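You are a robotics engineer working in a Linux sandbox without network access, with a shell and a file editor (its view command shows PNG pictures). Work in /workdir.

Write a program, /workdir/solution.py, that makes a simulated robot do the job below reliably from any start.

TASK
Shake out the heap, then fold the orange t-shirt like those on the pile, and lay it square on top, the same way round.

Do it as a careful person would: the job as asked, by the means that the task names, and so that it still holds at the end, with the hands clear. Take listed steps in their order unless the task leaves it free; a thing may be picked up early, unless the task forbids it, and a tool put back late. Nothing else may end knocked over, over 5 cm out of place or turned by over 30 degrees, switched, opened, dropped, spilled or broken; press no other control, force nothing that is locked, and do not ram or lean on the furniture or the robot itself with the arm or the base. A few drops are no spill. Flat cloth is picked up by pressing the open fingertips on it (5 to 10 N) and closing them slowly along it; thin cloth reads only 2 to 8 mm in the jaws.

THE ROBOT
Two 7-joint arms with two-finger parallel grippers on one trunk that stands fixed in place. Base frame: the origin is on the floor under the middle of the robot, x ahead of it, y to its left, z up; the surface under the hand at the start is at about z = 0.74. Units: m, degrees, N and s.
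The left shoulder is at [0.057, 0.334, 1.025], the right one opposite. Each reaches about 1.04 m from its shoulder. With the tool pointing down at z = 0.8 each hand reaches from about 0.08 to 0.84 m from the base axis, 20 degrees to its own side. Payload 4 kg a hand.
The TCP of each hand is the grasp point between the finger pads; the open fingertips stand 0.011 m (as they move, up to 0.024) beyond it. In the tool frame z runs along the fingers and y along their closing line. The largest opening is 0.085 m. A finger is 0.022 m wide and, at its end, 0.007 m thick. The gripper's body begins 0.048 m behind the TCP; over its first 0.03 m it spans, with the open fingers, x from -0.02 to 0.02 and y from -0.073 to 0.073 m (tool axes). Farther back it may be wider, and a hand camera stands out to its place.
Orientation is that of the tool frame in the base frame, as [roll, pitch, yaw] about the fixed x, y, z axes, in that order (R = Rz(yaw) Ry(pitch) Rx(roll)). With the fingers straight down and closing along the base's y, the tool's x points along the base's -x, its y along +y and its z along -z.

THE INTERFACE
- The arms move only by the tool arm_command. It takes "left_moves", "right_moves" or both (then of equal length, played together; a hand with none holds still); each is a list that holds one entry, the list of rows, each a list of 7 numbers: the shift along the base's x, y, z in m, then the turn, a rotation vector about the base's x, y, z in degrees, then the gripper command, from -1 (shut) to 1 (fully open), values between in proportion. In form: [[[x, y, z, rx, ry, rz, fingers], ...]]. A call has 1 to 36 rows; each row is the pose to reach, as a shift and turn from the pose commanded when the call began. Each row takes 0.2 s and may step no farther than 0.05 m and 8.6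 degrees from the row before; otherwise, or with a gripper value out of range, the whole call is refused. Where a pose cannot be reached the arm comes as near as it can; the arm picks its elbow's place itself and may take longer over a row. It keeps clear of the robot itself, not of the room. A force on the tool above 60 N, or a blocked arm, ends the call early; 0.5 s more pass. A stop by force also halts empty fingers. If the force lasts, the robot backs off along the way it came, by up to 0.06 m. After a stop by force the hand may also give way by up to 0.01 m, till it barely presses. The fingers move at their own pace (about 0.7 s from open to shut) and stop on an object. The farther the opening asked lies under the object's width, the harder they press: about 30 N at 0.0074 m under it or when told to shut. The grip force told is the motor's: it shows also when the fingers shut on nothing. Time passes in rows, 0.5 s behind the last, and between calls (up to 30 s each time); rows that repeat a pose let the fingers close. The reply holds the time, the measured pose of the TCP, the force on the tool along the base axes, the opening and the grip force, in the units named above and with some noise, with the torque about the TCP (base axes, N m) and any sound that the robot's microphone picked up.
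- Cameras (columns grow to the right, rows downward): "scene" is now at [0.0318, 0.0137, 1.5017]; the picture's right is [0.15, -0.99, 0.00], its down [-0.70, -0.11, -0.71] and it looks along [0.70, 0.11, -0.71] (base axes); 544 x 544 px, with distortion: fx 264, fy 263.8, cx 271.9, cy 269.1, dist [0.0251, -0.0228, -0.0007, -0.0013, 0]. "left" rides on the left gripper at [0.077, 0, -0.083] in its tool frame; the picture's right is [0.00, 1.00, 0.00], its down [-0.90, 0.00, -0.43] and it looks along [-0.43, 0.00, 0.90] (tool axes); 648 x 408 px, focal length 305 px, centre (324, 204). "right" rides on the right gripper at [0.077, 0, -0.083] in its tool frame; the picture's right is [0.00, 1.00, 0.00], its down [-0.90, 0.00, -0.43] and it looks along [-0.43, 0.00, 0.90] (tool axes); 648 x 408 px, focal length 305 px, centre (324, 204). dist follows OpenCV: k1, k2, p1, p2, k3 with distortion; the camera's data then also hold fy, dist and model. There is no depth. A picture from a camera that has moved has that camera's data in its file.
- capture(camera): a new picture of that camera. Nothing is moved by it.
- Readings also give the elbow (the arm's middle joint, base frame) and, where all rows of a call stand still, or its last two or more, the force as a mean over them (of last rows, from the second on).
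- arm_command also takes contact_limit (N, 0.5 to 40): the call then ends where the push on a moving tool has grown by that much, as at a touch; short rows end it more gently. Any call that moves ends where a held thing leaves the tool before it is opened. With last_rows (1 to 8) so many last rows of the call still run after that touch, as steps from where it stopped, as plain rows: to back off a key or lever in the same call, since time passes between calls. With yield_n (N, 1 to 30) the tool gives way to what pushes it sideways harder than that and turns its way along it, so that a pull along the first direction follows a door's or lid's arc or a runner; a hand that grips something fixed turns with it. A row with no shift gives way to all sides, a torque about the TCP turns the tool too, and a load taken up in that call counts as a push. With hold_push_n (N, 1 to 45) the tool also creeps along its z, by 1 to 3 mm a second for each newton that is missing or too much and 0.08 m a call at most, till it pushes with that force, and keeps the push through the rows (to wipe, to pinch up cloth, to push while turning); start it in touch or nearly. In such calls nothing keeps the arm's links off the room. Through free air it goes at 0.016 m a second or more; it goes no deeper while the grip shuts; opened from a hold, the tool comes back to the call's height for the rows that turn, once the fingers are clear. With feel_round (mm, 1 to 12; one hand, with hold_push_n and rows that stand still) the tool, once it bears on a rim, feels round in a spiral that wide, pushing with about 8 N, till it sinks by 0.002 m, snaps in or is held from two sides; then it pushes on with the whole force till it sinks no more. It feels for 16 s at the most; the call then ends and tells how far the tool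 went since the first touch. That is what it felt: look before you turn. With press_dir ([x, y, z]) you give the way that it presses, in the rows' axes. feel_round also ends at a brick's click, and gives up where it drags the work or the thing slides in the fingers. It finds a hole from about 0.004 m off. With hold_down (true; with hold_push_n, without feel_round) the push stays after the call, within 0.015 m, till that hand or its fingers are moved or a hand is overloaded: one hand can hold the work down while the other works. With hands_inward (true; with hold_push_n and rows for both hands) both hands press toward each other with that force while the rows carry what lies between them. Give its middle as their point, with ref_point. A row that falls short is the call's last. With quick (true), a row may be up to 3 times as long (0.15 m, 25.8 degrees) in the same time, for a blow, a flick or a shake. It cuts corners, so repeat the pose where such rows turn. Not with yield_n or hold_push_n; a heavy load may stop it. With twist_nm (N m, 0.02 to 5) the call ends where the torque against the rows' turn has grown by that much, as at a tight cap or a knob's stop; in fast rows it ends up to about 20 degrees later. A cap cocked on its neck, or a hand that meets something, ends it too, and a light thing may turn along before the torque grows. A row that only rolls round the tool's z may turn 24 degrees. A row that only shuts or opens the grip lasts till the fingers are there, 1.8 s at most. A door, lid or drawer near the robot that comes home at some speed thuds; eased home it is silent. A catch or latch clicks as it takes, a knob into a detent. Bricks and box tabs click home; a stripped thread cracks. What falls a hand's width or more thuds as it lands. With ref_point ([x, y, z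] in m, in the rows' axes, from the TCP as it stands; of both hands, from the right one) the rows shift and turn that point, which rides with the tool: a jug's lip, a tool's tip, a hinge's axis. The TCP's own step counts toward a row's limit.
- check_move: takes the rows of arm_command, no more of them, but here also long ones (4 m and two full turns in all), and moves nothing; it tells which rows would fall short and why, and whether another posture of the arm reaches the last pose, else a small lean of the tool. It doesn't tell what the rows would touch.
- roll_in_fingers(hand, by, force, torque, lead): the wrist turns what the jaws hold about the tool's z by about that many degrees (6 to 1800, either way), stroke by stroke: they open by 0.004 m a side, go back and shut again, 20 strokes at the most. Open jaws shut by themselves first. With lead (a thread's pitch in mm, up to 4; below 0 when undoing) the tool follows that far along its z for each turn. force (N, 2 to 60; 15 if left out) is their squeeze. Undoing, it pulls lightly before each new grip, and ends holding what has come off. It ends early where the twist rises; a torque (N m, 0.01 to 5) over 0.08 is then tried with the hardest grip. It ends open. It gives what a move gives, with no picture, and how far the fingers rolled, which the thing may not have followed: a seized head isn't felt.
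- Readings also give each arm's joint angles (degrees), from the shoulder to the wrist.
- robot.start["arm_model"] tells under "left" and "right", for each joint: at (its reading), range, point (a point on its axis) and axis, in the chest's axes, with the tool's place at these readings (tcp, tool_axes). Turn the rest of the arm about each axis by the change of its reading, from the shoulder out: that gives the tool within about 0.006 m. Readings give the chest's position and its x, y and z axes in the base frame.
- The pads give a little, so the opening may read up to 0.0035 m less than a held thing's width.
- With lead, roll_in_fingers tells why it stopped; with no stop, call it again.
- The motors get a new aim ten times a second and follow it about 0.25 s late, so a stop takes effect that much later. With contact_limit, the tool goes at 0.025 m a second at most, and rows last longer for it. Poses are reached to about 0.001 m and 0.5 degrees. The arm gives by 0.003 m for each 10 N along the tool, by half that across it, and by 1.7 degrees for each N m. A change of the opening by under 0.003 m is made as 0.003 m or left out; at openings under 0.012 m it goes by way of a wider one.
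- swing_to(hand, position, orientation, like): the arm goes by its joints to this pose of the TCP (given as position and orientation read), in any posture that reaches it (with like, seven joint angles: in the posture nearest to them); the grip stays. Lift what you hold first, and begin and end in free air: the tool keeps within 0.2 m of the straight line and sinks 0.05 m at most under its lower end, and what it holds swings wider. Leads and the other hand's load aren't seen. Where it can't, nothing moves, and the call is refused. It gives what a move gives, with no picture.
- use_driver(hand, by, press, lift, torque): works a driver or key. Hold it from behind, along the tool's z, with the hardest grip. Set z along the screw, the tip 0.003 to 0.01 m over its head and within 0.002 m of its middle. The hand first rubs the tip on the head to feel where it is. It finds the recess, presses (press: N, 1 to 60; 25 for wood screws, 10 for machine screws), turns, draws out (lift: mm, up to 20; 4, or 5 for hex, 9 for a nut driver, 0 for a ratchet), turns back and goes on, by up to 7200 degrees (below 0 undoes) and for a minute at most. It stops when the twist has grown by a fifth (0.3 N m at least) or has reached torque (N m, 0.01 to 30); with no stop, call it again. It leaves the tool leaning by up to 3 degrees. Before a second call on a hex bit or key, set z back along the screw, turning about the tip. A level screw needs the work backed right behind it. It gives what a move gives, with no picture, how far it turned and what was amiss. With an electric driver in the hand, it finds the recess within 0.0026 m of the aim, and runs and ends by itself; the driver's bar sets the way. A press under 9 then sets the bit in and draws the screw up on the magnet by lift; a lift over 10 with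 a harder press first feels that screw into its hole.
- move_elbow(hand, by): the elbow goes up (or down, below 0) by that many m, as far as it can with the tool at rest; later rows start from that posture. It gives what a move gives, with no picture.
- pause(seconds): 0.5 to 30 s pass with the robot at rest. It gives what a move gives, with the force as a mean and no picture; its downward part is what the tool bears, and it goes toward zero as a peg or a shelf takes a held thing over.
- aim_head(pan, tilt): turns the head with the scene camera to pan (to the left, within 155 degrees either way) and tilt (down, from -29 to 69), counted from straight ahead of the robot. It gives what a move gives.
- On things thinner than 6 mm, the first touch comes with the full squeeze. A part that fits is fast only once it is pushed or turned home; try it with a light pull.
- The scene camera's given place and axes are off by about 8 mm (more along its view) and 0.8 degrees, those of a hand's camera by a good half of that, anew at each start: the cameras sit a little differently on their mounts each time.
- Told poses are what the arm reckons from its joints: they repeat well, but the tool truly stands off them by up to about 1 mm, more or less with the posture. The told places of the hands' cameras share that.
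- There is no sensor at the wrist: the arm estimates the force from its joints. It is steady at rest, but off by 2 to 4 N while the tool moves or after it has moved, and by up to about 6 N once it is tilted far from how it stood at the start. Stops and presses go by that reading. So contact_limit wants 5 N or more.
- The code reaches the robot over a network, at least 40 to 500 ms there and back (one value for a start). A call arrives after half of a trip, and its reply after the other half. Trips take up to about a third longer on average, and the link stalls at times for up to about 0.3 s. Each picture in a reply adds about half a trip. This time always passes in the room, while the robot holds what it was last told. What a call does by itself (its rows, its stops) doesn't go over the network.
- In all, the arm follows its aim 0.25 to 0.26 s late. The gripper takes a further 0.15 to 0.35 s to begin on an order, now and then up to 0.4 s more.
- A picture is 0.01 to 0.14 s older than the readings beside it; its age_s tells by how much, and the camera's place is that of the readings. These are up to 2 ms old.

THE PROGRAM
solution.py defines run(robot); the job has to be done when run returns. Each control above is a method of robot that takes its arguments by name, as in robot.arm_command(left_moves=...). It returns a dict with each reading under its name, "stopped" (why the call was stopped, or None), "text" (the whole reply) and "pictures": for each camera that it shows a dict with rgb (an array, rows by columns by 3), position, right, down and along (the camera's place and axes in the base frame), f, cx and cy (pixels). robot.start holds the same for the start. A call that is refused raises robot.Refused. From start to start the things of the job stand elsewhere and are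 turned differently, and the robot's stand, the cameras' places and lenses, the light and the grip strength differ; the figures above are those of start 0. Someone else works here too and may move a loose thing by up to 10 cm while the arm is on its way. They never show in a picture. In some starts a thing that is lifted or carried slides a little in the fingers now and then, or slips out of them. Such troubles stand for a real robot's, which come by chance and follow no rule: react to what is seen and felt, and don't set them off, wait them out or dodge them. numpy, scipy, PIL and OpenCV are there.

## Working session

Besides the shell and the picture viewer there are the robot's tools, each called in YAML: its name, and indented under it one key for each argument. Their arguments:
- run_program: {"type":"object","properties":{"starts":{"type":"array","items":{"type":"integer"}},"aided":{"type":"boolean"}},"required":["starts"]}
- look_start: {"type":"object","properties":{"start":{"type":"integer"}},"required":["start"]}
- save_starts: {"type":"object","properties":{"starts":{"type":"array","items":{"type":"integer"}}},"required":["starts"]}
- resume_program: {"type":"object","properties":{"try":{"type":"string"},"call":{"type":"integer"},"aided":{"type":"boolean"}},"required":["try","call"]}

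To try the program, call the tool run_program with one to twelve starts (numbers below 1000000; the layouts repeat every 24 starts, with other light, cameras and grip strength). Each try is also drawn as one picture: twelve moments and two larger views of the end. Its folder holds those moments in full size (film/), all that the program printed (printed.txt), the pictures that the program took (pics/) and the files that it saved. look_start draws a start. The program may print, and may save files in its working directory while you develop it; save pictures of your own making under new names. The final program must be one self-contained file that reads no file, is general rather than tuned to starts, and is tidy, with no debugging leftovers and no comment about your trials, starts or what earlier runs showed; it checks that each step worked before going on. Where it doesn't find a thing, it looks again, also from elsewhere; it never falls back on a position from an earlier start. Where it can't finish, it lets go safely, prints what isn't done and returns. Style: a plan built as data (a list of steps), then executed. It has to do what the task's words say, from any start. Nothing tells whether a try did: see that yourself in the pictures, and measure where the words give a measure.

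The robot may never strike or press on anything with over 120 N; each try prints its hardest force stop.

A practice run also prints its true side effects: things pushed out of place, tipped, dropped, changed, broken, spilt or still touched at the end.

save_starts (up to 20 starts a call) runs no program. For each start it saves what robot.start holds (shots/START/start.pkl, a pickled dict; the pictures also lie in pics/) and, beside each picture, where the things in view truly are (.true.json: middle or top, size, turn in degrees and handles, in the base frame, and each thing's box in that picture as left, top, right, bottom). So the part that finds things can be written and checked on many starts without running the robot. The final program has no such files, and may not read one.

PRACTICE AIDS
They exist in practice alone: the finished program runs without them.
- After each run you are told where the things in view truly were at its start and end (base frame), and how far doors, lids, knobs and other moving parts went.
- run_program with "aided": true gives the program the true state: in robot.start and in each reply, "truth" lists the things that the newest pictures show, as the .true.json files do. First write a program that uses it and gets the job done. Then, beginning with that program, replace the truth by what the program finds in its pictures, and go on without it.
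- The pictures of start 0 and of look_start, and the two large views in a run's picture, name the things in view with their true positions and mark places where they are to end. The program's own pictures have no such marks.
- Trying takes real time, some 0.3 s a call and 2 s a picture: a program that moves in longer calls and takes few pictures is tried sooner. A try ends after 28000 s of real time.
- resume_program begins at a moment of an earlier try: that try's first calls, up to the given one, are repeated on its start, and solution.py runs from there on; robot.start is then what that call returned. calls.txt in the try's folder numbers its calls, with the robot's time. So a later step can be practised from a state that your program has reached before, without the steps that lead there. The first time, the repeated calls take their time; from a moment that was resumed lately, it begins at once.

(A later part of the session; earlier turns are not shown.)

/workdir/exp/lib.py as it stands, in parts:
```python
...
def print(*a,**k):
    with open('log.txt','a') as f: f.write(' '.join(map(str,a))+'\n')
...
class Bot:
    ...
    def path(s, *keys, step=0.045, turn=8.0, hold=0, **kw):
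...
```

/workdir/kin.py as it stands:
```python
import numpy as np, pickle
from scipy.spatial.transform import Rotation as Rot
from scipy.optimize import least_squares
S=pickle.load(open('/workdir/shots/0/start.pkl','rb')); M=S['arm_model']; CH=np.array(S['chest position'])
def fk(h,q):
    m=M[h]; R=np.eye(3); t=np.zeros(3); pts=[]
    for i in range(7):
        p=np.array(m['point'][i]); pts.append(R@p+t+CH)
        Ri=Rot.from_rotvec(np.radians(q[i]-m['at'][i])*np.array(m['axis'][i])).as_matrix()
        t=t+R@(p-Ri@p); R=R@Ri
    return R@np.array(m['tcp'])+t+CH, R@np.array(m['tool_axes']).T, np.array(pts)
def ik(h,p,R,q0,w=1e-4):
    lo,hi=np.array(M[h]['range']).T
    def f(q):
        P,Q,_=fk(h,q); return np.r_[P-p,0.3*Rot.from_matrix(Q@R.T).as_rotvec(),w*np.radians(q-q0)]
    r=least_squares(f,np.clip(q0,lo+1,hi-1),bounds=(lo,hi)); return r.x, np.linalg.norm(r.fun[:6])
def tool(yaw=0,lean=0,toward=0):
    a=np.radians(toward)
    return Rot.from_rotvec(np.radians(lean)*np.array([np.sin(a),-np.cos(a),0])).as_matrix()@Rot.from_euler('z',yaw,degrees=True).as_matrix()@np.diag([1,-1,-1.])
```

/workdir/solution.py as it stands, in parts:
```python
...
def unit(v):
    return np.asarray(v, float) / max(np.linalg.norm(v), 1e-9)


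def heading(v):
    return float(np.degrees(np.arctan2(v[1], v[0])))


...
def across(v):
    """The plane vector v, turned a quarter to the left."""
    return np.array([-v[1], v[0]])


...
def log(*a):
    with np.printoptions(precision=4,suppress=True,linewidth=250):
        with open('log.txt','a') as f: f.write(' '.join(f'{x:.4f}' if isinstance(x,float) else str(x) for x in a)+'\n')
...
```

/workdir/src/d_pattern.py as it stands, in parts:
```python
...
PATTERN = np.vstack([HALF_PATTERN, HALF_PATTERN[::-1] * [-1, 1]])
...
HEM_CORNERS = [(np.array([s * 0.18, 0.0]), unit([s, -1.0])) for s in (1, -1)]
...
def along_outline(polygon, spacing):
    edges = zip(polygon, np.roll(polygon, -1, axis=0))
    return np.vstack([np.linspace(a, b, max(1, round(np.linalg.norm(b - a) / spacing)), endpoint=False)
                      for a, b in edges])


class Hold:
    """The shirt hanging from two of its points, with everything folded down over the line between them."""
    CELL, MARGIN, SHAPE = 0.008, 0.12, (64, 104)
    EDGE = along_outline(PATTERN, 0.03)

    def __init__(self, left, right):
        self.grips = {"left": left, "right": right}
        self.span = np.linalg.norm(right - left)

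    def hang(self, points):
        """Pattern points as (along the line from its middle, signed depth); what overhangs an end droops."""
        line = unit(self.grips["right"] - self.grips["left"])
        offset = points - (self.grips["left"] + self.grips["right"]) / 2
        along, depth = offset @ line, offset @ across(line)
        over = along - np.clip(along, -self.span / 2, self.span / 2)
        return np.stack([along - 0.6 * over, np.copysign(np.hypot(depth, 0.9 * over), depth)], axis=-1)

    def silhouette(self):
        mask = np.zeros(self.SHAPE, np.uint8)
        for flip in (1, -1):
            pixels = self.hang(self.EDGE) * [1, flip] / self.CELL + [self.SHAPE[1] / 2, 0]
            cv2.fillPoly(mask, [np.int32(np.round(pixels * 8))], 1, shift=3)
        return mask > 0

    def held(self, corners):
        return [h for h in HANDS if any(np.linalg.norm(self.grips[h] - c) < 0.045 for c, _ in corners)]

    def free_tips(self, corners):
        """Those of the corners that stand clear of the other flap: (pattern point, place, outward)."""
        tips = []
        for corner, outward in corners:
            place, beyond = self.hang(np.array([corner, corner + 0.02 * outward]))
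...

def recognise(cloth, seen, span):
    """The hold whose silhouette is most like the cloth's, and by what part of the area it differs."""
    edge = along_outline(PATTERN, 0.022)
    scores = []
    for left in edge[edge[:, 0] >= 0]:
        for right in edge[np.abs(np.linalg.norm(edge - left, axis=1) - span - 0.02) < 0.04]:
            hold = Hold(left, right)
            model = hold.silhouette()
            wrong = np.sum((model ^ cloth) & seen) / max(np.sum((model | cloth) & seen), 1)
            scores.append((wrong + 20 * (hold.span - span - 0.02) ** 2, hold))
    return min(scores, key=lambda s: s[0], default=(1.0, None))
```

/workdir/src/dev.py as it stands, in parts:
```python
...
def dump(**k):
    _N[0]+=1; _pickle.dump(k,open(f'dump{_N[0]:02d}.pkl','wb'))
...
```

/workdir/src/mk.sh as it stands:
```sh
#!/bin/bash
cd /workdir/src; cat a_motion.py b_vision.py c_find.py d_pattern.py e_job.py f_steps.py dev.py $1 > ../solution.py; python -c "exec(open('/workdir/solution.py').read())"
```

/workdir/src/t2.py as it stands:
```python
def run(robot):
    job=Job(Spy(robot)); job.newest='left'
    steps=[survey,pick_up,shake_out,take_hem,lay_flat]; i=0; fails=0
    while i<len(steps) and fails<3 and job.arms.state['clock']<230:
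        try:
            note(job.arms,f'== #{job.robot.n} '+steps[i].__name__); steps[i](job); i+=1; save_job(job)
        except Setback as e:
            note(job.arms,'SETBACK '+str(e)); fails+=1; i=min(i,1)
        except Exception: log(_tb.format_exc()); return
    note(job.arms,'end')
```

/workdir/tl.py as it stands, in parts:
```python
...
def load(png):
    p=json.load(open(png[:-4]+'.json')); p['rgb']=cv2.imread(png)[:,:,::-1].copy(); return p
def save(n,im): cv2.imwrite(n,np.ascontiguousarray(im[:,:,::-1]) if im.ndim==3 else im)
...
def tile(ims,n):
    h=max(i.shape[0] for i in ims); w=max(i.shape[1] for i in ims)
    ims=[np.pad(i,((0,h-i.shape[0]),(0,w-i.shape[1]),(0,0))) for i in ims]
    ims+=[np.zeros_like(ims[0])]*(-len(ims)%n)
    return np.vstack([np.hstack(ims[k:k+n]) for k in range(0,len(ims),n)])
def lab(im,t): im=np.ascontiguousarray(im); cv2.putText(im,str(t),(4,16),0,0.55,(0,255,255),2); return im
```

```bash
cd /workdir; sed -n 4p runs/010_start3/text.txt | cut -c1-900; cat > /tmp/tx.py <<'EOF'
import sys,re
for l in open(sys.argv[1]):
    n=int(l.split()[0][1:])
    if len(sys.argv)>2 and not int(sys.argv[2])<=n<=int(sys.argv[3]): continue
    parts=l.strip().split(' | ')
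    print(' '.join(re.sub(r'\.\d(?=[,\]])','',p).replace('left_','l.').replace('right_','r.').replace('joint angles','q').replace('position','p').replace(', ',',') for p in parts if not re.match(r'(\w+_(elbow|orientation)|clock)',p))[:520])
EOF
python /tmp/tx.py runs/010_start3/text.txt 15 24; python /tmp/tx.py runs/010_start10/text.txt 27 34
```

```text
#5 aim_head clock: 17.6 | left_position: [0.3997, 0.4498, 1.0198] | left_orientation: [180.0, 0.1, -0.1] | left_joint angles: [-16.1, 9.0, 4.1, 101.6, -0.7, 69.5, 20.5] | left_elbow: [0.122, 0.3541, 1.4402] | right_position: [0.4001, -0.4498, 1.0198] | right_orientation: [179.9, 0.2, -0.1] | right_joint angles: [-14.6, 9.0, 5.7, 101.7, -0.8, 69.5, 20.4] | right_elbow: [0.123, -0.3519, 1.44]
#15 arm_command clock: 31.9 l.p: [0.3605,0.4225,1.0299] l.q: [93,-36,73,108,35,84,-28] r.p: [0,-0.4501,1.0198] r.q: [-14,9,5,101,-0,69,20] left joints allow a turn about the tool's z of: [230,-190]
#16 arm_command clock: 36.0 l.p: [0.3604,0.4225,1.03] l.q: [93,-36,72,108,35,84,-28] r.p: [0.3815,0.1328,1.0666] r.q: [73,45,22,40,6,103,-125] right joints allow a turn about the tool's z of: [60,-320]
#18 arm_command clock: 38.8 l.p: [0.3604,0.4224,1.0299] l.q: [94,-37,72,108,35,85,-29] r.p: [0.461,0.0496,1.0273] r.q: [43,34,0,61,-0,83,-42] right joints allow a turn about the tool's z of: [150,-240]
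#20 arm_command clock: 41.1 l.p: [0.3603,0.4224,1.0299] l.q: [94,-37,72,108,35,85,-29] r.p: [0.2136,0.0507,1.0854] r.q: [94,12,-4,99,43,79,-111] right joints allow a turn about the tool's z of: [60,-10]
#22 arm_command clock: 41.9 l.p: [0.3603,0.4224,1.0299] l.q: [94,-37,72,108,35,85,-29] r.p: [0.214,0.0506,1.085] r.q: [94,12,-4,99,43,79,-110] right hand out of reach,approached as far as the arm can: row 1 (row 1: the arm would meet the robot's body; short by 0.028 m and 8.0 degrees) right joints allow a turn about the tool's z of: [60,-10]
#24 arm_command clock: 42.8 l.p: [0.3603,0.4224,1.0299] l.q: [94,-37,72,108,35,85,-29] r.p: [0.214,0.0506,1.0851] r.q: [94,12,-4,99,43,79,-110] right hand out of reach,approached as far as the arm can: row 1 (row 1: the arm would meet the robot's body; short by 0.043 m and 3.0 degrees) right joints allow a turn about the tool's z of: [60,-10]
#27 arm_command clock: 55.8 l.p: [0.3604,0.4135,1.1126] l.q: [100,-41,60,96,37,103,-36] r.p: [0.3604,-0.6867,1.1137] r.q: [89,-44,86,69,46,106,13] left joints allow a turn about the tool's z of: [220,-180] right joints allow a turn about the tool's z of: [220,-170]
#28 arm_command clock: 57.4 l.p: [0.3603,0.3815,1.0298] l.q: [104,-43,66,110,39,90,-44] r.p: [0.3602,-0.6588,1.0306] r.q: [85,-47,87,86,47,94,5] left joints allow a turn about the tool's z of: [240,-260] right joints allow a turn about the tool's z of: [220,-180]
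#30 arm_command clock: 60.5 l.p: [0.5439,0.0658,0.9013] l.q: [173,-50,111,92,62,68,-75] r.p: [0.3602,-0.6589,1.0306] r.q: [85,-47,87,86,47,94,5] left joints allow a turn about the tool's z of: [260,-100]
#32 arm_command clock: 63.1 l.p: [0.6042,0.0609,0.8394] l.q: [175,-77,89,70,79,92,-13] left hand out of reach,approached as far as the arm can: row 8 (row 8: joint 1 at its end (1 is at the shoulder); short by 0.011 m and 7.0 degrees) r.p: [0.3602,-0.6588,1.0306] r.q: [85,-47,87,86,47,94,5] left joints allow a turn about the tool's z of: [190,-160]
#33 arm_command clock: 64.5 l.p: [0.6068,0.0613,0.8212] l.q: [175,-77,94,70,76,88,-10] left hand out of reach,approached as far as the arm can: row 1 (row 1: joint 1 at its end (1 is at the shoulder); short by 0.019 m and 2.0 degrees) r.p: [0.3602,-0.6588,1.0306] r.q: [85,-47,87,86,47,94,5] left joints allow a turn about the tool's z of: [180,-160]
#34 arm_command clock: 65.8 l.p: [0.6076,0.0617,0.8246] l.q: [175,-76,94,69,76,88,-10] r.p: [0.3602,-0.6588,1.0306] r.q: [85,-47,87,86,47,94,5] left joints allow a turn about the tool's z of: [180,-160]
```

```bash
cd /workdir; grep -v aim_head runs/010_start10/text.txt | head -12 | grep -oE '^#[0-9]+|(left|right)_(position|joint angles|elbow): [^|]*' | tr '\n' ' ' | sed 's/#/\n#/g' | sed -E 's/left_|right_|joint angles|position|\.[0-9]([],])/\1/g' | cut -c1-230; python - <<'EOF'
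import sys; sys.path.insert(0,'/workdir')
from kin import *
for q0 in ([-35,26,-65,87,24,82,-31],[-60,35,-70,90,30,80,0]):
  for p in ([0.45,0.45,1.03],[0.5,0.333,1.03],[0.45,0.2,1.03]):
    q,e=ik('left',np.array(p),tool(0),np.array(q0,float),1e-3); print(p,np.round(q),round(e,4),np.round(fk('left',q)[2][3],2))
EOF
```

```text
#1 : [0.3997, 0.4499, 1.0199]  : [-16, 9, 3, 101, -0, 69, 20]  elbow: [0.122, 0.354, 1.4398]  : [0.4922, -0.2304, 1.0682]  : [-25, 30, -64, 78, 27, 87, 142]  elbow: [0.2461, -0.427, 1.39] 
#2 : [0.3998, 0.4498, 1.0199]  : [-16, 9, 3, 101, -0, 69, 20]  elbow: [0.122, 0.354, 1.4398]  : [0.3998, -0.4496, 1.0196]  : [-18, 9, 1, 101, -0, 69, 19]  elbow: [0.1209, -0.3559, 1.44] 
#7 : [0.5336, 0.0276, 1.0634]  : [59, 46, 41, 44, -3, 100, -97]  elbow: [0.2238, 0.07, 1.3121]  : [0.3998, -0.4498, 1.0198]  : [-18, 9, 1, 101, -0, 69, 19]  elbow: [0.1209, -0.3559, 1.44]  
#9 : [0.5807, 0.141, 1.0271]  : [29, 35, 20, 61, -11, 84, -12]  elbow: [0.2759, 0.2141, 1.3659]  : [0.3999, -0.4496, 1.0198]  : [-18, 9, 1, 101, -0, 69, 19]  elbow: [0.1209, -0.3559, 1.44]  
#11 : [0.3326, 0.1406, 1.0855]  : [52, -12, -14, 124, 43, 57, -87]  elbow: [0.0077, 0.4061, 1.4349]  : [0.3997, -0.4496, 1.0196]  : [-18, 9, 1, 101, -0, 69, 19]  elbow: [0.1209, -0.3559, 1.44]  
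#13 : [0.5163, 0.3008, 1.0387]  : [123, -79, 52, 97, 60, 90, 15]  elbow: [0.295, 0.6691, 1.1099]  : [0.3998, -0.4496, 1.0197]  : [-18, 9, 1, 101, -0, 69, 19]  elbow: [0.1209, -0.3559, 1.44]  
#15 : [0.3606, 0.3833, 1.0296]  : [107, -48, 63, 110, 42, 94, -49]  elbow: [0.159, 0.6239, 1.3091]  : [0.3998, -0.4497, 1.0197]  : [-18, 9, 1, 101, -0, 69, 19]  elbow: [0.1209, -0.3559, 1.44]  
#16 : [0.3605, 0.3835, 1.0296]  : [106, -48, 63, 110, 42, 94, -49]  elbow: [0.159, 0.6239, 1.3091]  : [0.4778, 0.0949, 1.0625]  : [70, 45, 37, 44, -0, 94, -113]  elbow: [0.1661, -0.045, 1.3149]  
#18 : [0.3606, 0.3834, 1.0296]  : [106, -48, 63, 110, 42, 94, -49]  elbow: [0.159, 0.6239, 1.3091]  : [0.5803, 0.0195, 1.0274]  : [37, 48, 12, 35, -9, 96, -30]  elbow: [0.3139, -0.1428, 1.303]  
#20 : [0.3605, 0.3834, 1.0295]  : [106, -48, 63, 110, 42, 94, -49]  elbow: [0.159, 0.6239, 1.3091]  : [0.3328, 0.0198, 1.0855]  : [105, 9, 31, 105, 41, 61, -93]  elbow: [0.047, -0.261, 1.4399]  
#22 : [0.3606, 0.3834, 1.0295]  : [106, -48, 63, 110, 42, 94, -49]  elbow: [0.159, 0.6239, 1.3091]  : [0.5173, -0.14, 1.0381]  : [134, -60, 72, 101, 53, 64, 7]  elbow: [0.3213, -0.585, 1.2341]  
#24 : [0.3605, 0.3835, 1.0296]  : [106, -48, 63, 110, 42, 94, -49]  elbow: [0.159, 0.6239, 1.3091]  : [0.3607, -0.6562, 1.0304]  : [86, -52, 80, 87, 52, 99, 0]  elbow: [0.0512, -0.662, 1.284]  
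[0.45, 0.45, 1.03] [-61.  28. -67.  91.  26.  79.  -9.] 0.0 [0.15 0.5  1.4 ]
[0.5, 0.333, 1.03] [-39.  31. -63.  85.  28.  81. -25.] 0.0 [0.22 0.47 1.39]
[0.45, 0.2, 1.03] [-24.  27. -63.  90.  24.  78. -42.] 0.0 [0.23 0.41 1.4 ]
[0.45, 0.45, 1.03] [-62.  29. -68.  91.  27.  79. -10.] 0.0 [0.15 0.51 1.4 ]
[0.5, 0.333, 1.03] [-39.  32. -64.  85.  29.  81. -26.] 0.0 [0.22 0.47 1.38]
[0.45, 0.2, 1.03] [-24.  28. -65.  90.  25.  78. -43.] 0.0 [0.23 0.42 1.4 ]
```

```bash
cd /workdir; cat > /tmp/data.py <<'EOF'
import sys,re,ast,pickle,glob,numpy as np
D=[]
for f in sorted(glob.glob('/workdir/runs/009_start*/dump*.pkl')):
    d=pickle.load(open(f,'rb')); d['name']=f.split('start')[1].replace('/dump','-')[:-4]; D.append(d)
pickle.dump(D,open('/tmp/D.pkl','wb'))
EOF
python /tmp/data.py; grep -A1 -E ' (spread|laid) l' runs/009_start17/log.txt | cut -c1-420 | head -4; grep stretch runs/009_start{17,8,7}/log.txt | cut -d: -f2- | cut -c1-130 | head -14
```

```text
[  363s clk 107.5] #48 pic17 spread l:[0.739, 0.092, 1.22] F[-0.9, -2.5, 1.3] g0.0036 r:[0.74, -0.483, 1.22] F[0.4, 2.5, 0.1] g0.0043 stopped in row 4 (right hand): the force on the tool changed
    T {'corners': [[0.742, 0.083, 1.214], [0.754, -0.496, 1.212], [0.754, -0.496, 1.212], [0.758, 0.09, 1.199]], 'top_z': 1.218, 'own_corners': [[0.756, -0.49, 1.205], [0.722, -0.301, 0.951], [0.723, 0.027, 0.989], [0.784, -0.176, 1.023]], 'lies_open': 0.16, 'neck': [0.754, 0.056, 1.187]}
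--
[  695s clk 152.9] #68 pic22 spread l:[0.741, 0.095, 1.22] F[-1.7, -4.3, -0.3] g0.0043 r:[0.74, -0.485, 1.221] F[-0.1, 2.7, -0.4] g0.0041 stopped in row 3 (left hand): the force on the tool changed 
[  343s clk 105.3] stretch l:[0.74, 0.068, 1.219] F[-0.4, -1.5, 1.6] g0.0036 r:[0.74, -0.458, 1.22] F[-0.4, -0.7, -0.4] g0.0043 st
[  361s clk 107.5] stretch l:[0.739, 0.092, 1.22] F[-0.9, -2.5, 1.3] g0.0036 r:[0.74, -0.483, 1.22] F[0.4, 2.5, 0.1] g0.0043 stopp
[  672s clk 151.4] stretch l:[0.741, 0.087, 1.219] F[-0.8, -3.3, 0.8] g0.0043 r:[0.739, -0.476, 1.22] F[-0.1, 1.5, -0.4] g0.0041 s
[  692s clk 152.9] stretch l:[0.741, 0.095, 1.22] F[-1.7, -4.3, -0.3] g0.0043 r:[0.74, -0.485, 1.221] F[-0.1, 2.7, -0.4] g0.0041 s
[ 1135s clk 196.6] stretch l:[0.74, 0.093, 1.219] F[-1.7, -4.3, 0.0] g0.0041 r:[0.74, -0.484, 1.22] F[0.1, 1.7, -0.6] g0.0031 stop
[  365s clk 97.4] stretch l:[0.694, 0.228, 1.219] F[0.6, -2.1, 2.3] g0.0045 r:[0.694, -0.327, 1.221] F[-1.6, -0.3, 0.8] g0.0048 st
[  353s clk 105.1] stretch l:[0.687, 0.066, 1.221] F[-0.4, -1.4, 1.5] g0.0036 r:[0.689, -0.5, 1.218] F[-0.5, 3.3, -1.1] g0.0039 st
[  364s clk 106.5] stretch l:[0.686, 0.07, 1.22] F[0.3, -2.9, 1.7] g0.0036 r:[0.689, -0.505, 1.22] F[0.0, 3.5, -0.4] g0.0039 stopp
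[  696s clk 151.2] stretch l:[0.688, 0.075, 1.22] F[-1.2, -1.3, 2.2] g0.0036 r:[0.688, -0.509, 1.22] F[-1.1, 5.3, 0.1] g0.0036 sto
[  714s clk 152.7] stretch l:[0.688, 0.079, 1.22] F[-0.6, -5.0, 1.9] g0.0036 r:[0.688, -0.513, 1.22] F[0.0, 4.6, -0.7] g0.0036 sto
[ 1149s clk 195.8] stretch l:[0.689, 0.076, 1.219] F[-1.3, -1.9, 2.8] g0.0036 r:[0.688, -0.51, 1.219] F[-0.7, 1.7, 0.4] g0.0039 st
[ 1169s clk 197.4] stretch l:[0.688, 0.084, 1.219] F[-0.4, -3.7, 1.1] g0.0036 r:[0.688, -0.519, 1.22] F[0.0, 5.0, -1.6] g0.0039 st
```

```bash
cd /workdir/src; python - <<'EOF'
s=open('d_pattern.py').read()
a=s.index('class Hold'); b=s.index('    def silhouette')
s=s[:a]+'''class Hold:
    """The shirt pulled taut between two of its points, with both flaps folded down over the line.

    Pulled on the bias, the weave shears: `skew` is the angle by which it does.
    """
    CELL, SHAPE, RISE = 0.008, (64, 104), 0.025
    EDGE = along_outline(PATTERN, 0.03)

    def __init__(self, left, right, skew=20.0):
        self.grips = {"left": left, "right": right}
        slant = np.radians(skew) * np.sin(2 * np.radians(heading(right - left)))
        self.weave = np.array([[1.0, 0.0], [np.sin(slant), np.cos(slant)]])
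        self.span = np.linalg.norm((right - left) @ self.weave)

    def hang(self, points):
        """Pattern points as (along the line from its middle, signed depth); what overhangs an end droops."""
        line = unit((self.grips["right"] - self.grips["left"]) @ self.weave)
        offset = (points - (self.grips["left"] + self.grips["right"]) / 2) @ self.weave
        along, depth = offset @ line, offset @ across(line)
        over = along - np.clip(along, -self.span / 2, self.span / 2)
        reach = np.maximum(np.hypot(depth, 0.9 * over) - self.RISE, 0)
        return np.stack([along - 0.6 * over, np.copysign(reach, depth)], axis=-1)

'''+s[b:]
a=s.index('def recognise')
s=s[:a]+'''def recognise(cloth, seen, span):
    """The hold whose silhouette is most like the cloth's, and by what part of the area it differs."""
    edge = along_outline(PATTERN, 0.022)
    scores = []
    for left in edge[edge[:, 0] >= 0]:
        for right in edge[np.abs(np.linalg.norm(edge - left, axis=1) - span + 0.02) < 0.09]:
            for skew in (10.0, 20.0, 30.0):
                hold = Hold(left, right, skew)
                if abs(hold.span - span) < 0.05:
                    model = hold.silhouette()
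                    wrong = np.sum((model ^ cloth) & seen) / max(np.sum((model | cloth) & seen), 1)
                    scores.append((wrong + 20 * (hold.span - span) ** 2, hold))
    return min(scores, key=lambda s: s[0], default=(1.0, None))

'''
open('d_pattern.py','w').write(s)
EOF
./mk.sh t2.py; cd ..; cat > /tmp/h.py <<'EOF'
import sys; sys.path.insert(0,"/workdir")
import tl,pickle,glob,re,ast
exec(open('solution.py').read())
ims=[]
for f in [f for r in sys.argv[1:] for f in sorted(glob.glob(f'runs/{r}/dump*.pkl'))]:
    d=pickle.load(open(f,'rb'))
    if 'cloth' not in d: continue
    L=open(f.rsplit('/',1)[0]+'/log.txt').read().split('\n'); hs=[i for i,l in enumerate(L) if l.startswith('hold ')]
    k=sum('cloth' in pickle.load(open(g,'rb')) for g in sorted(glob.glob(f.rsplit('/',1)[0]+'/dump*.pkl')) if g<f)
    Ts=[l for l in L[:hs[k]] if l.startswith('    T')]
    w,h=recognise(d['cloth'],d['seen'],d['span'])
    im=d['rgb'].copy(); im[~d['seen']]//=2; im=cv2.resize(im,None,fx=3,fy=3,interpolation=cv2.INTER_CUBIC)
    px=lambda p: np.int32((p/Hold.CELL+[Hold.SHAPE[1]/2+.5,.5])*3)
    if Ts:
      T=ast.literal_eval(Ts[-1][6:])
      for j,c in enumerate(T['own_corners']+[T['neck']]):
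        q=np.array([d['middle'][1]-c[1],T['top_z']-c[2]-0.03 if T['top_z']>1 else c[0]-d['middle'][0]])
        cv2.circle(im,px(q).tolist(),3,[(255,255,255),(255,255,255),(0,0,255),(0,0,255),(255,0,255)][j],-1)
    if h:
      for fl in (1,-1): cv2.polylines(im,[px(h.hang(h.EDGE)*[1,fl])],True,(0,255,0),1)
      for c,p,u in h.free_tips(HEM_CORNERS): cv2.circle(im,px(p).tolist(),6,(255,255,0),1)
    ims.append(tl.lab(im[:170][::-1],f"{f.split('start')[1].replace('/dump','-')[:-4]} {d['span']:.2f} {w:.2f}"))
    print(f[9:],np.round(h.grips['left'],2),np.round(h.grips['right'],2),round(h.span,2),end='; ')
tl.save('view/a.png',tl.tile(ims,6))
EOF
time python /tmp/h.py '009_start*'
```

```text
start0/dump01.pkl [0.16 0.41] [-0.18  0.15] 0.52; start0/dump02.pkl [0.1  0.43] [-0.18  0.13] 0.51; start0/dump03.pkl [0.12 0.43] [-0.14  0.  ] 0.56; start1/dump01.pkl [0.   0.44] [0. 0.] 0.44; start1/dump02.pkl [0.18 0.15] [-0.12  0.43] 0.5; start1/dump03.pkl [0.18 0.13] [-0.27  0.33] 0.56; start13/dump01.pkl [0.12 0.43] [-0.16  0.  ] 0.58; start13/dump02.pkl [0.14 0.42] [-0.16  0.  ] 0.59; start13/dump03.pkl [0.14 0.42] [-0.16  0.  ] 0.59; start17/dump01.pkl [0.06 0.44] [-0.14  0.  ] 0.53; start17/dump02.pkl [0.14 0.42] [-0.18  0.02] 0.59; start17/dump03.pkl [0.06 0.44] [-0.14  0.  ] 0.53; start2/dump01.pkl [0.12 0.43] [-0.14  0.  ] 0.59; start2/dump02.pkl [0.14 0.42] [-0.16  0.  ] 0.55; start2/dump03.pkl [0.14 0.42] [-0.16  0.  ] 0.59; start21/dump01.pkl [0.   0.44] [0. 0.] 0.44; start23/dump01.pkl [0.1  0.43] [-0.14  0.  ] 0.58; start23/dump02.pkl [0.18 0.13] [-0.28  0.34] 0.58; start23/dump03.pkl [0.18 0.13] [-0.28  0.34] 0.58; start7/dump01.pkl [0.12 0.43] [-0.16  0.  ] 0.61; start7/dump02.pkl [0.1  0.43] [-0.16  0.  ] 0.6; start7/dump03.pkl [0.1  0.43] [-0.16  0.  ] 0.6; 
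real	0m2.989s
user	0m3.131s
sys	0m0.040s
```

View /workdir/view/a.png

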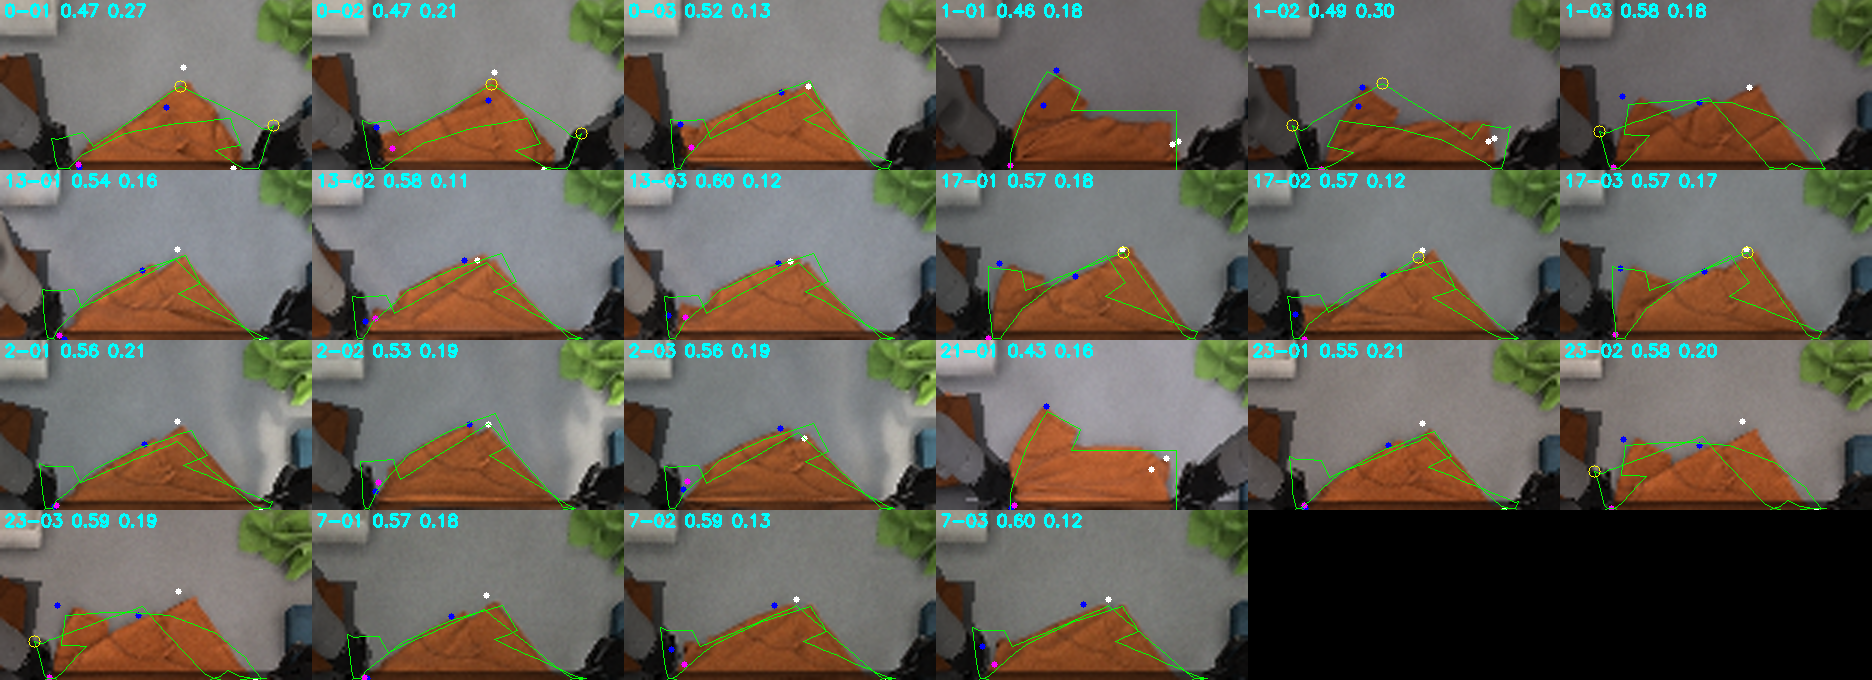

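```bash
cd /workdir; ls; ls src; wc -l src/*; cat src/mk.sh; cat src/a_motion.py
```

```text
exp
kin.py
pics
runs
shots
solution.py
src
start0
tl.py
view
a_motion.py
b_vision.py
c_find.py
d_pattern.py
dev.py
e_job.py
f_steps.py
mk.sh
t1.py
t2.py
t3.py
  186 src/a_motion.py
  108 src/b_vision.py
  110 src/c_find.py
   76 src/d_pattern.py
   29 src/dev.py
  121 src/e_job.py
  153 src/f_steps.py
    2 src/mk.sh
   14 src/t1.py
   10 src/t2.py
    5 src/t3.py
  814 total
#!/bin/bash
cd /workdir/src; cat a_motion.py b_vision.py c_find.py d_pattern.py e_job.py f_steps.py dev.py $1 > ../solution.py; python -c "exec(open('/workdir/solution.py').read())"
"""Shake out the heap, fold the orange t-shirt and lay it on the pile."""
import cv2
import numpy as np
from scipy.optimize import least_squares, minimize
from scipy.spatial.distance import cdist
from scipy.spatial.transform import Rotation

TABLE = 0.74
PILE_HEIGHT = 0.041
HANDS = ("left", "right")
SIDE = {"left": 1, "right": -1}
OTHER = {"left": "right", "right": "left"}
SHOULDER = {h: np.array([0.057, 0.334 * SIDE[h], 1.025]) for h in HANDS}
WRIST_BACK, WRIST_REACH = 0.31, 0.705
CAMERA_MOUNT = np.array([0.077, 0.0, -0.083])
CLEAR_VIEW = np.array([-0.23, 0.0, 0.973])
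WIDE, SHUT = 0.085, 0.0
EASY_JOINTS = [-14, 10, 6, 104, -1, 66, 21]


class Setback(Exception):
    """A step did not give what the next one needs."""


# ---------------------------------------------------------------- geometry

def unit(v):
    return np.asarray(v, float) / max(np.linalg.norm(v), 1e-9)


def heading(v):
    return float(np.degrees(np.arctan2(v[1], v[0])))


def direction(degrees):
    return np.array([np.cos(np.radians(degrees)), np.sin(np.radians(degrees))])


def across(v):
    """The plane vector v, turned a quarter to the left."""
    return np.array([-v[1], v[0]])


def above(xy, height):
    return np.array([xy[0], xy[1], TABLE + height])


def nearest_turn(angle, wanted, period=180.0):
    return wanted + (angle - wanted + period / 2) % period - period / 2


def tool(yaw, lean=(0.0, 0.0)):
    """Fingers down with the hand camera on the side `yaw`; the tips then lean out by `lean` (x, y degrees)."""
    tilt = Rotation.from_rotvec([lean[1], -lean[0], 0], degrees=True)
    return (tilt * Rotation.from_euler("z", yaw, degrees=True)).as_matrix() @ np.diag([1.0, -1.0, -1.0])


def in_reach(hand, point, axes):
    return np.linalg.norm(point - WRIST_BACK * axes[:, 2] - SHOULDER[hand]) < WRIST_REACH


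def outwards(hand, point):
    return unit(point[:2] - SHOULDER[hand][:2])


def pose(hand, point, yaw, opening=None, lean=(0.0, 0.0)):
    """The hand at the point, leaning out as much more as its arm needs to get there."""
    for more in range(0, 91, 2):
        axes = tool(yaw, lean + more * outwards(hand, point))
        if in_reach(hand, point, axes):
            break
    return point, axes, opening


def view_pose(hand, target, distance, yaw=0.0, lean=13.0):
    """The open hand placed so that its camera sees the target clear of the fingers."""
    for more in range(0, 61, 2):
        axes = tool(yaw, lean * direction(yaw) + more * outwards(hand, target))
        point = target - axes @ (distance * CLEAR_VIEW + CAMERA_MOUNT)
        if in_reach(hand, point, axes):
            break
    return point, axes, WIDE


def pinch_pose(hand, xy, closing, opening, yaw_near=0.0):
    """Both fingertips on the table about xy, closing along `closing` or as nearly so as the arm can reach."""
    wanted = nearest_turn(heading(closing) + 90, yaw_near)
    out = heading(outwards(hand, xy))
    for cost in range(0, 90, 2):
        for lean in range(min(cost, 36), -1, -2):
            yaw = wanted + np.clip(nearest_turn(out, wanted) - wanted, -2 * (cost - lean), 2 * (cost - lean))
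            way = direction(nearest_turn(yaw, out))
            axes = tool(yaw, lean * way)
            tips = above(xy + way * min(lean, 15) * 0.0004, 0.011 * np.sin(np.radians(lean)))
            point = tips - fingertip(opening) * axes[:, 2]
            if in_reach(hand, point, axes):
                return point, axes, opening
    raise Setback("the cloth lies out of reach")


def fingertip(opening):
    """How far the fingertips stand beyond the TCP."""
    return 0.011 + 0.0135 * (1 - (opening / WIDE) ** 2)


# ------------------------------------------------------------------ motion

class Arms:
    """Moves the hands through absolute poses: (position, axes, opening), None to keep."""

    def __init__(self, robot):
        self.robot = robot
        self.state = robot.start
        self.aim = {}
        self.opening = {h: self.gap(h) if self.gap(h) > 0.012 else SHUT for h in HANDS}
        self.resync()

    def position(self, hand):
        return np.array(self.state[hand + "_position"])

    def axes(self, hand):
        return Rotation.from_euler("xyz", self.state[hand + "_orientation"], degrees=True).as_matrix()

    def force(self, hand):
        return np.array(self.state[hand + "_force"])

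    def gap(self, hand):
        return self.state[hand + "_finger_gap"]

    def holds(self, hand):
        return self.opening[hand] == SHUT and self.gap(hand) > 0.0006

    def resync(self, hands=HANDS):
        for hand in hands:
            self.aim[hand] = (self.position(hand), self.axes(hand))

    def wait(self, seconds):
        self.state = self.robot.pause(seconds=seconds)

    def unwind(self, hand):
        """Swing an empty hand to a posture with room in all joints."""
        self.state = self.robot.swing_to(hand=hand, position=[0.4, 0.45 * SIDE[hand], 1.02],
                                         orientation=[180, 0, 0], like=EASY_JOINTS)
        self.resync([hand])

    def move(self, *keys, step=0.045, hold=0, **options):
        """Pass through the keys, each {hand: pose} and maybe its own "step". Tells why it stopped."""
        hands = [h for h in HANDS if any(h in key for key in keys)]
        tracks = {h: [(*self.aim[h], self.opening[h])] for h in hands}
        for key in keys:
            legs, rows = {}, 1
            for hand in hands:
                start = tracks[hand][-1]
                given = (*key.get(hand, ()), None, None, None)
                end = [old if new is None else new for old, new in zip(start, given)]
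                turn = Rotation.from_matrix(end[1] @ start[1].T).as_rotvec()
                need = max(np.linalg.norm(end[0] - start[0]) / key.get("step", step),
                           np.degrees(np.linalg.norm(turn)) / 8.0)
                rows = max(rows, int(np.ceil(need - 1e-6)))
                legs[hand] = start, end, turn
            for hand, (start, end, turn) in legs.items():
                for part in np.arange(1, rows + 1) / rows:
                    tracks[hand].append((start[0] + part * (end[0] - start[0]),
                                         Rotation.from_rotvec(part * turn).as_matrix() @ start[1], end[2]))
        tracks = {h: track[1:] + track[-1:] * hold for h, track in tracks.items()}
        for first in range(0, len(tracks[hands[0]]), 36):
            stopped = self._play({h: track[first:first + 36] for h, track in tracks.items()}, options)
            if stopped:
                return stopped
        return None

    def _play(self, tracks, options):
        moves = {}
        for hand, track in tracks.items():
            origin, axes = self.aim[hand]
            moves[hand + "_moves"] = [[
                [*(p - origin).tolist(), *Rotation.from_matrix(r @ axes.T).as_rotvec(degrees=True).tolist(),
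                 float(np.clip(2 * opening / WIDE - 1, -1, 1))] for p, r, opening in track]]
        self.state = self.robot.arm_command(**moves, **options)
        for hand, track in tracks.items():
            self.aim[hand], self.opening[hand] = track[-1][:2], track[-1][2]
            lag = np.linalg.norm(self.position(hand) - self.aim[hand][0])
            if self.state["stopped"] or lag > 0.004 + 0.001 * np.linalg.norm(self.force(hand)):
                self.resync([hand])
        return self.state["stopped"]
```

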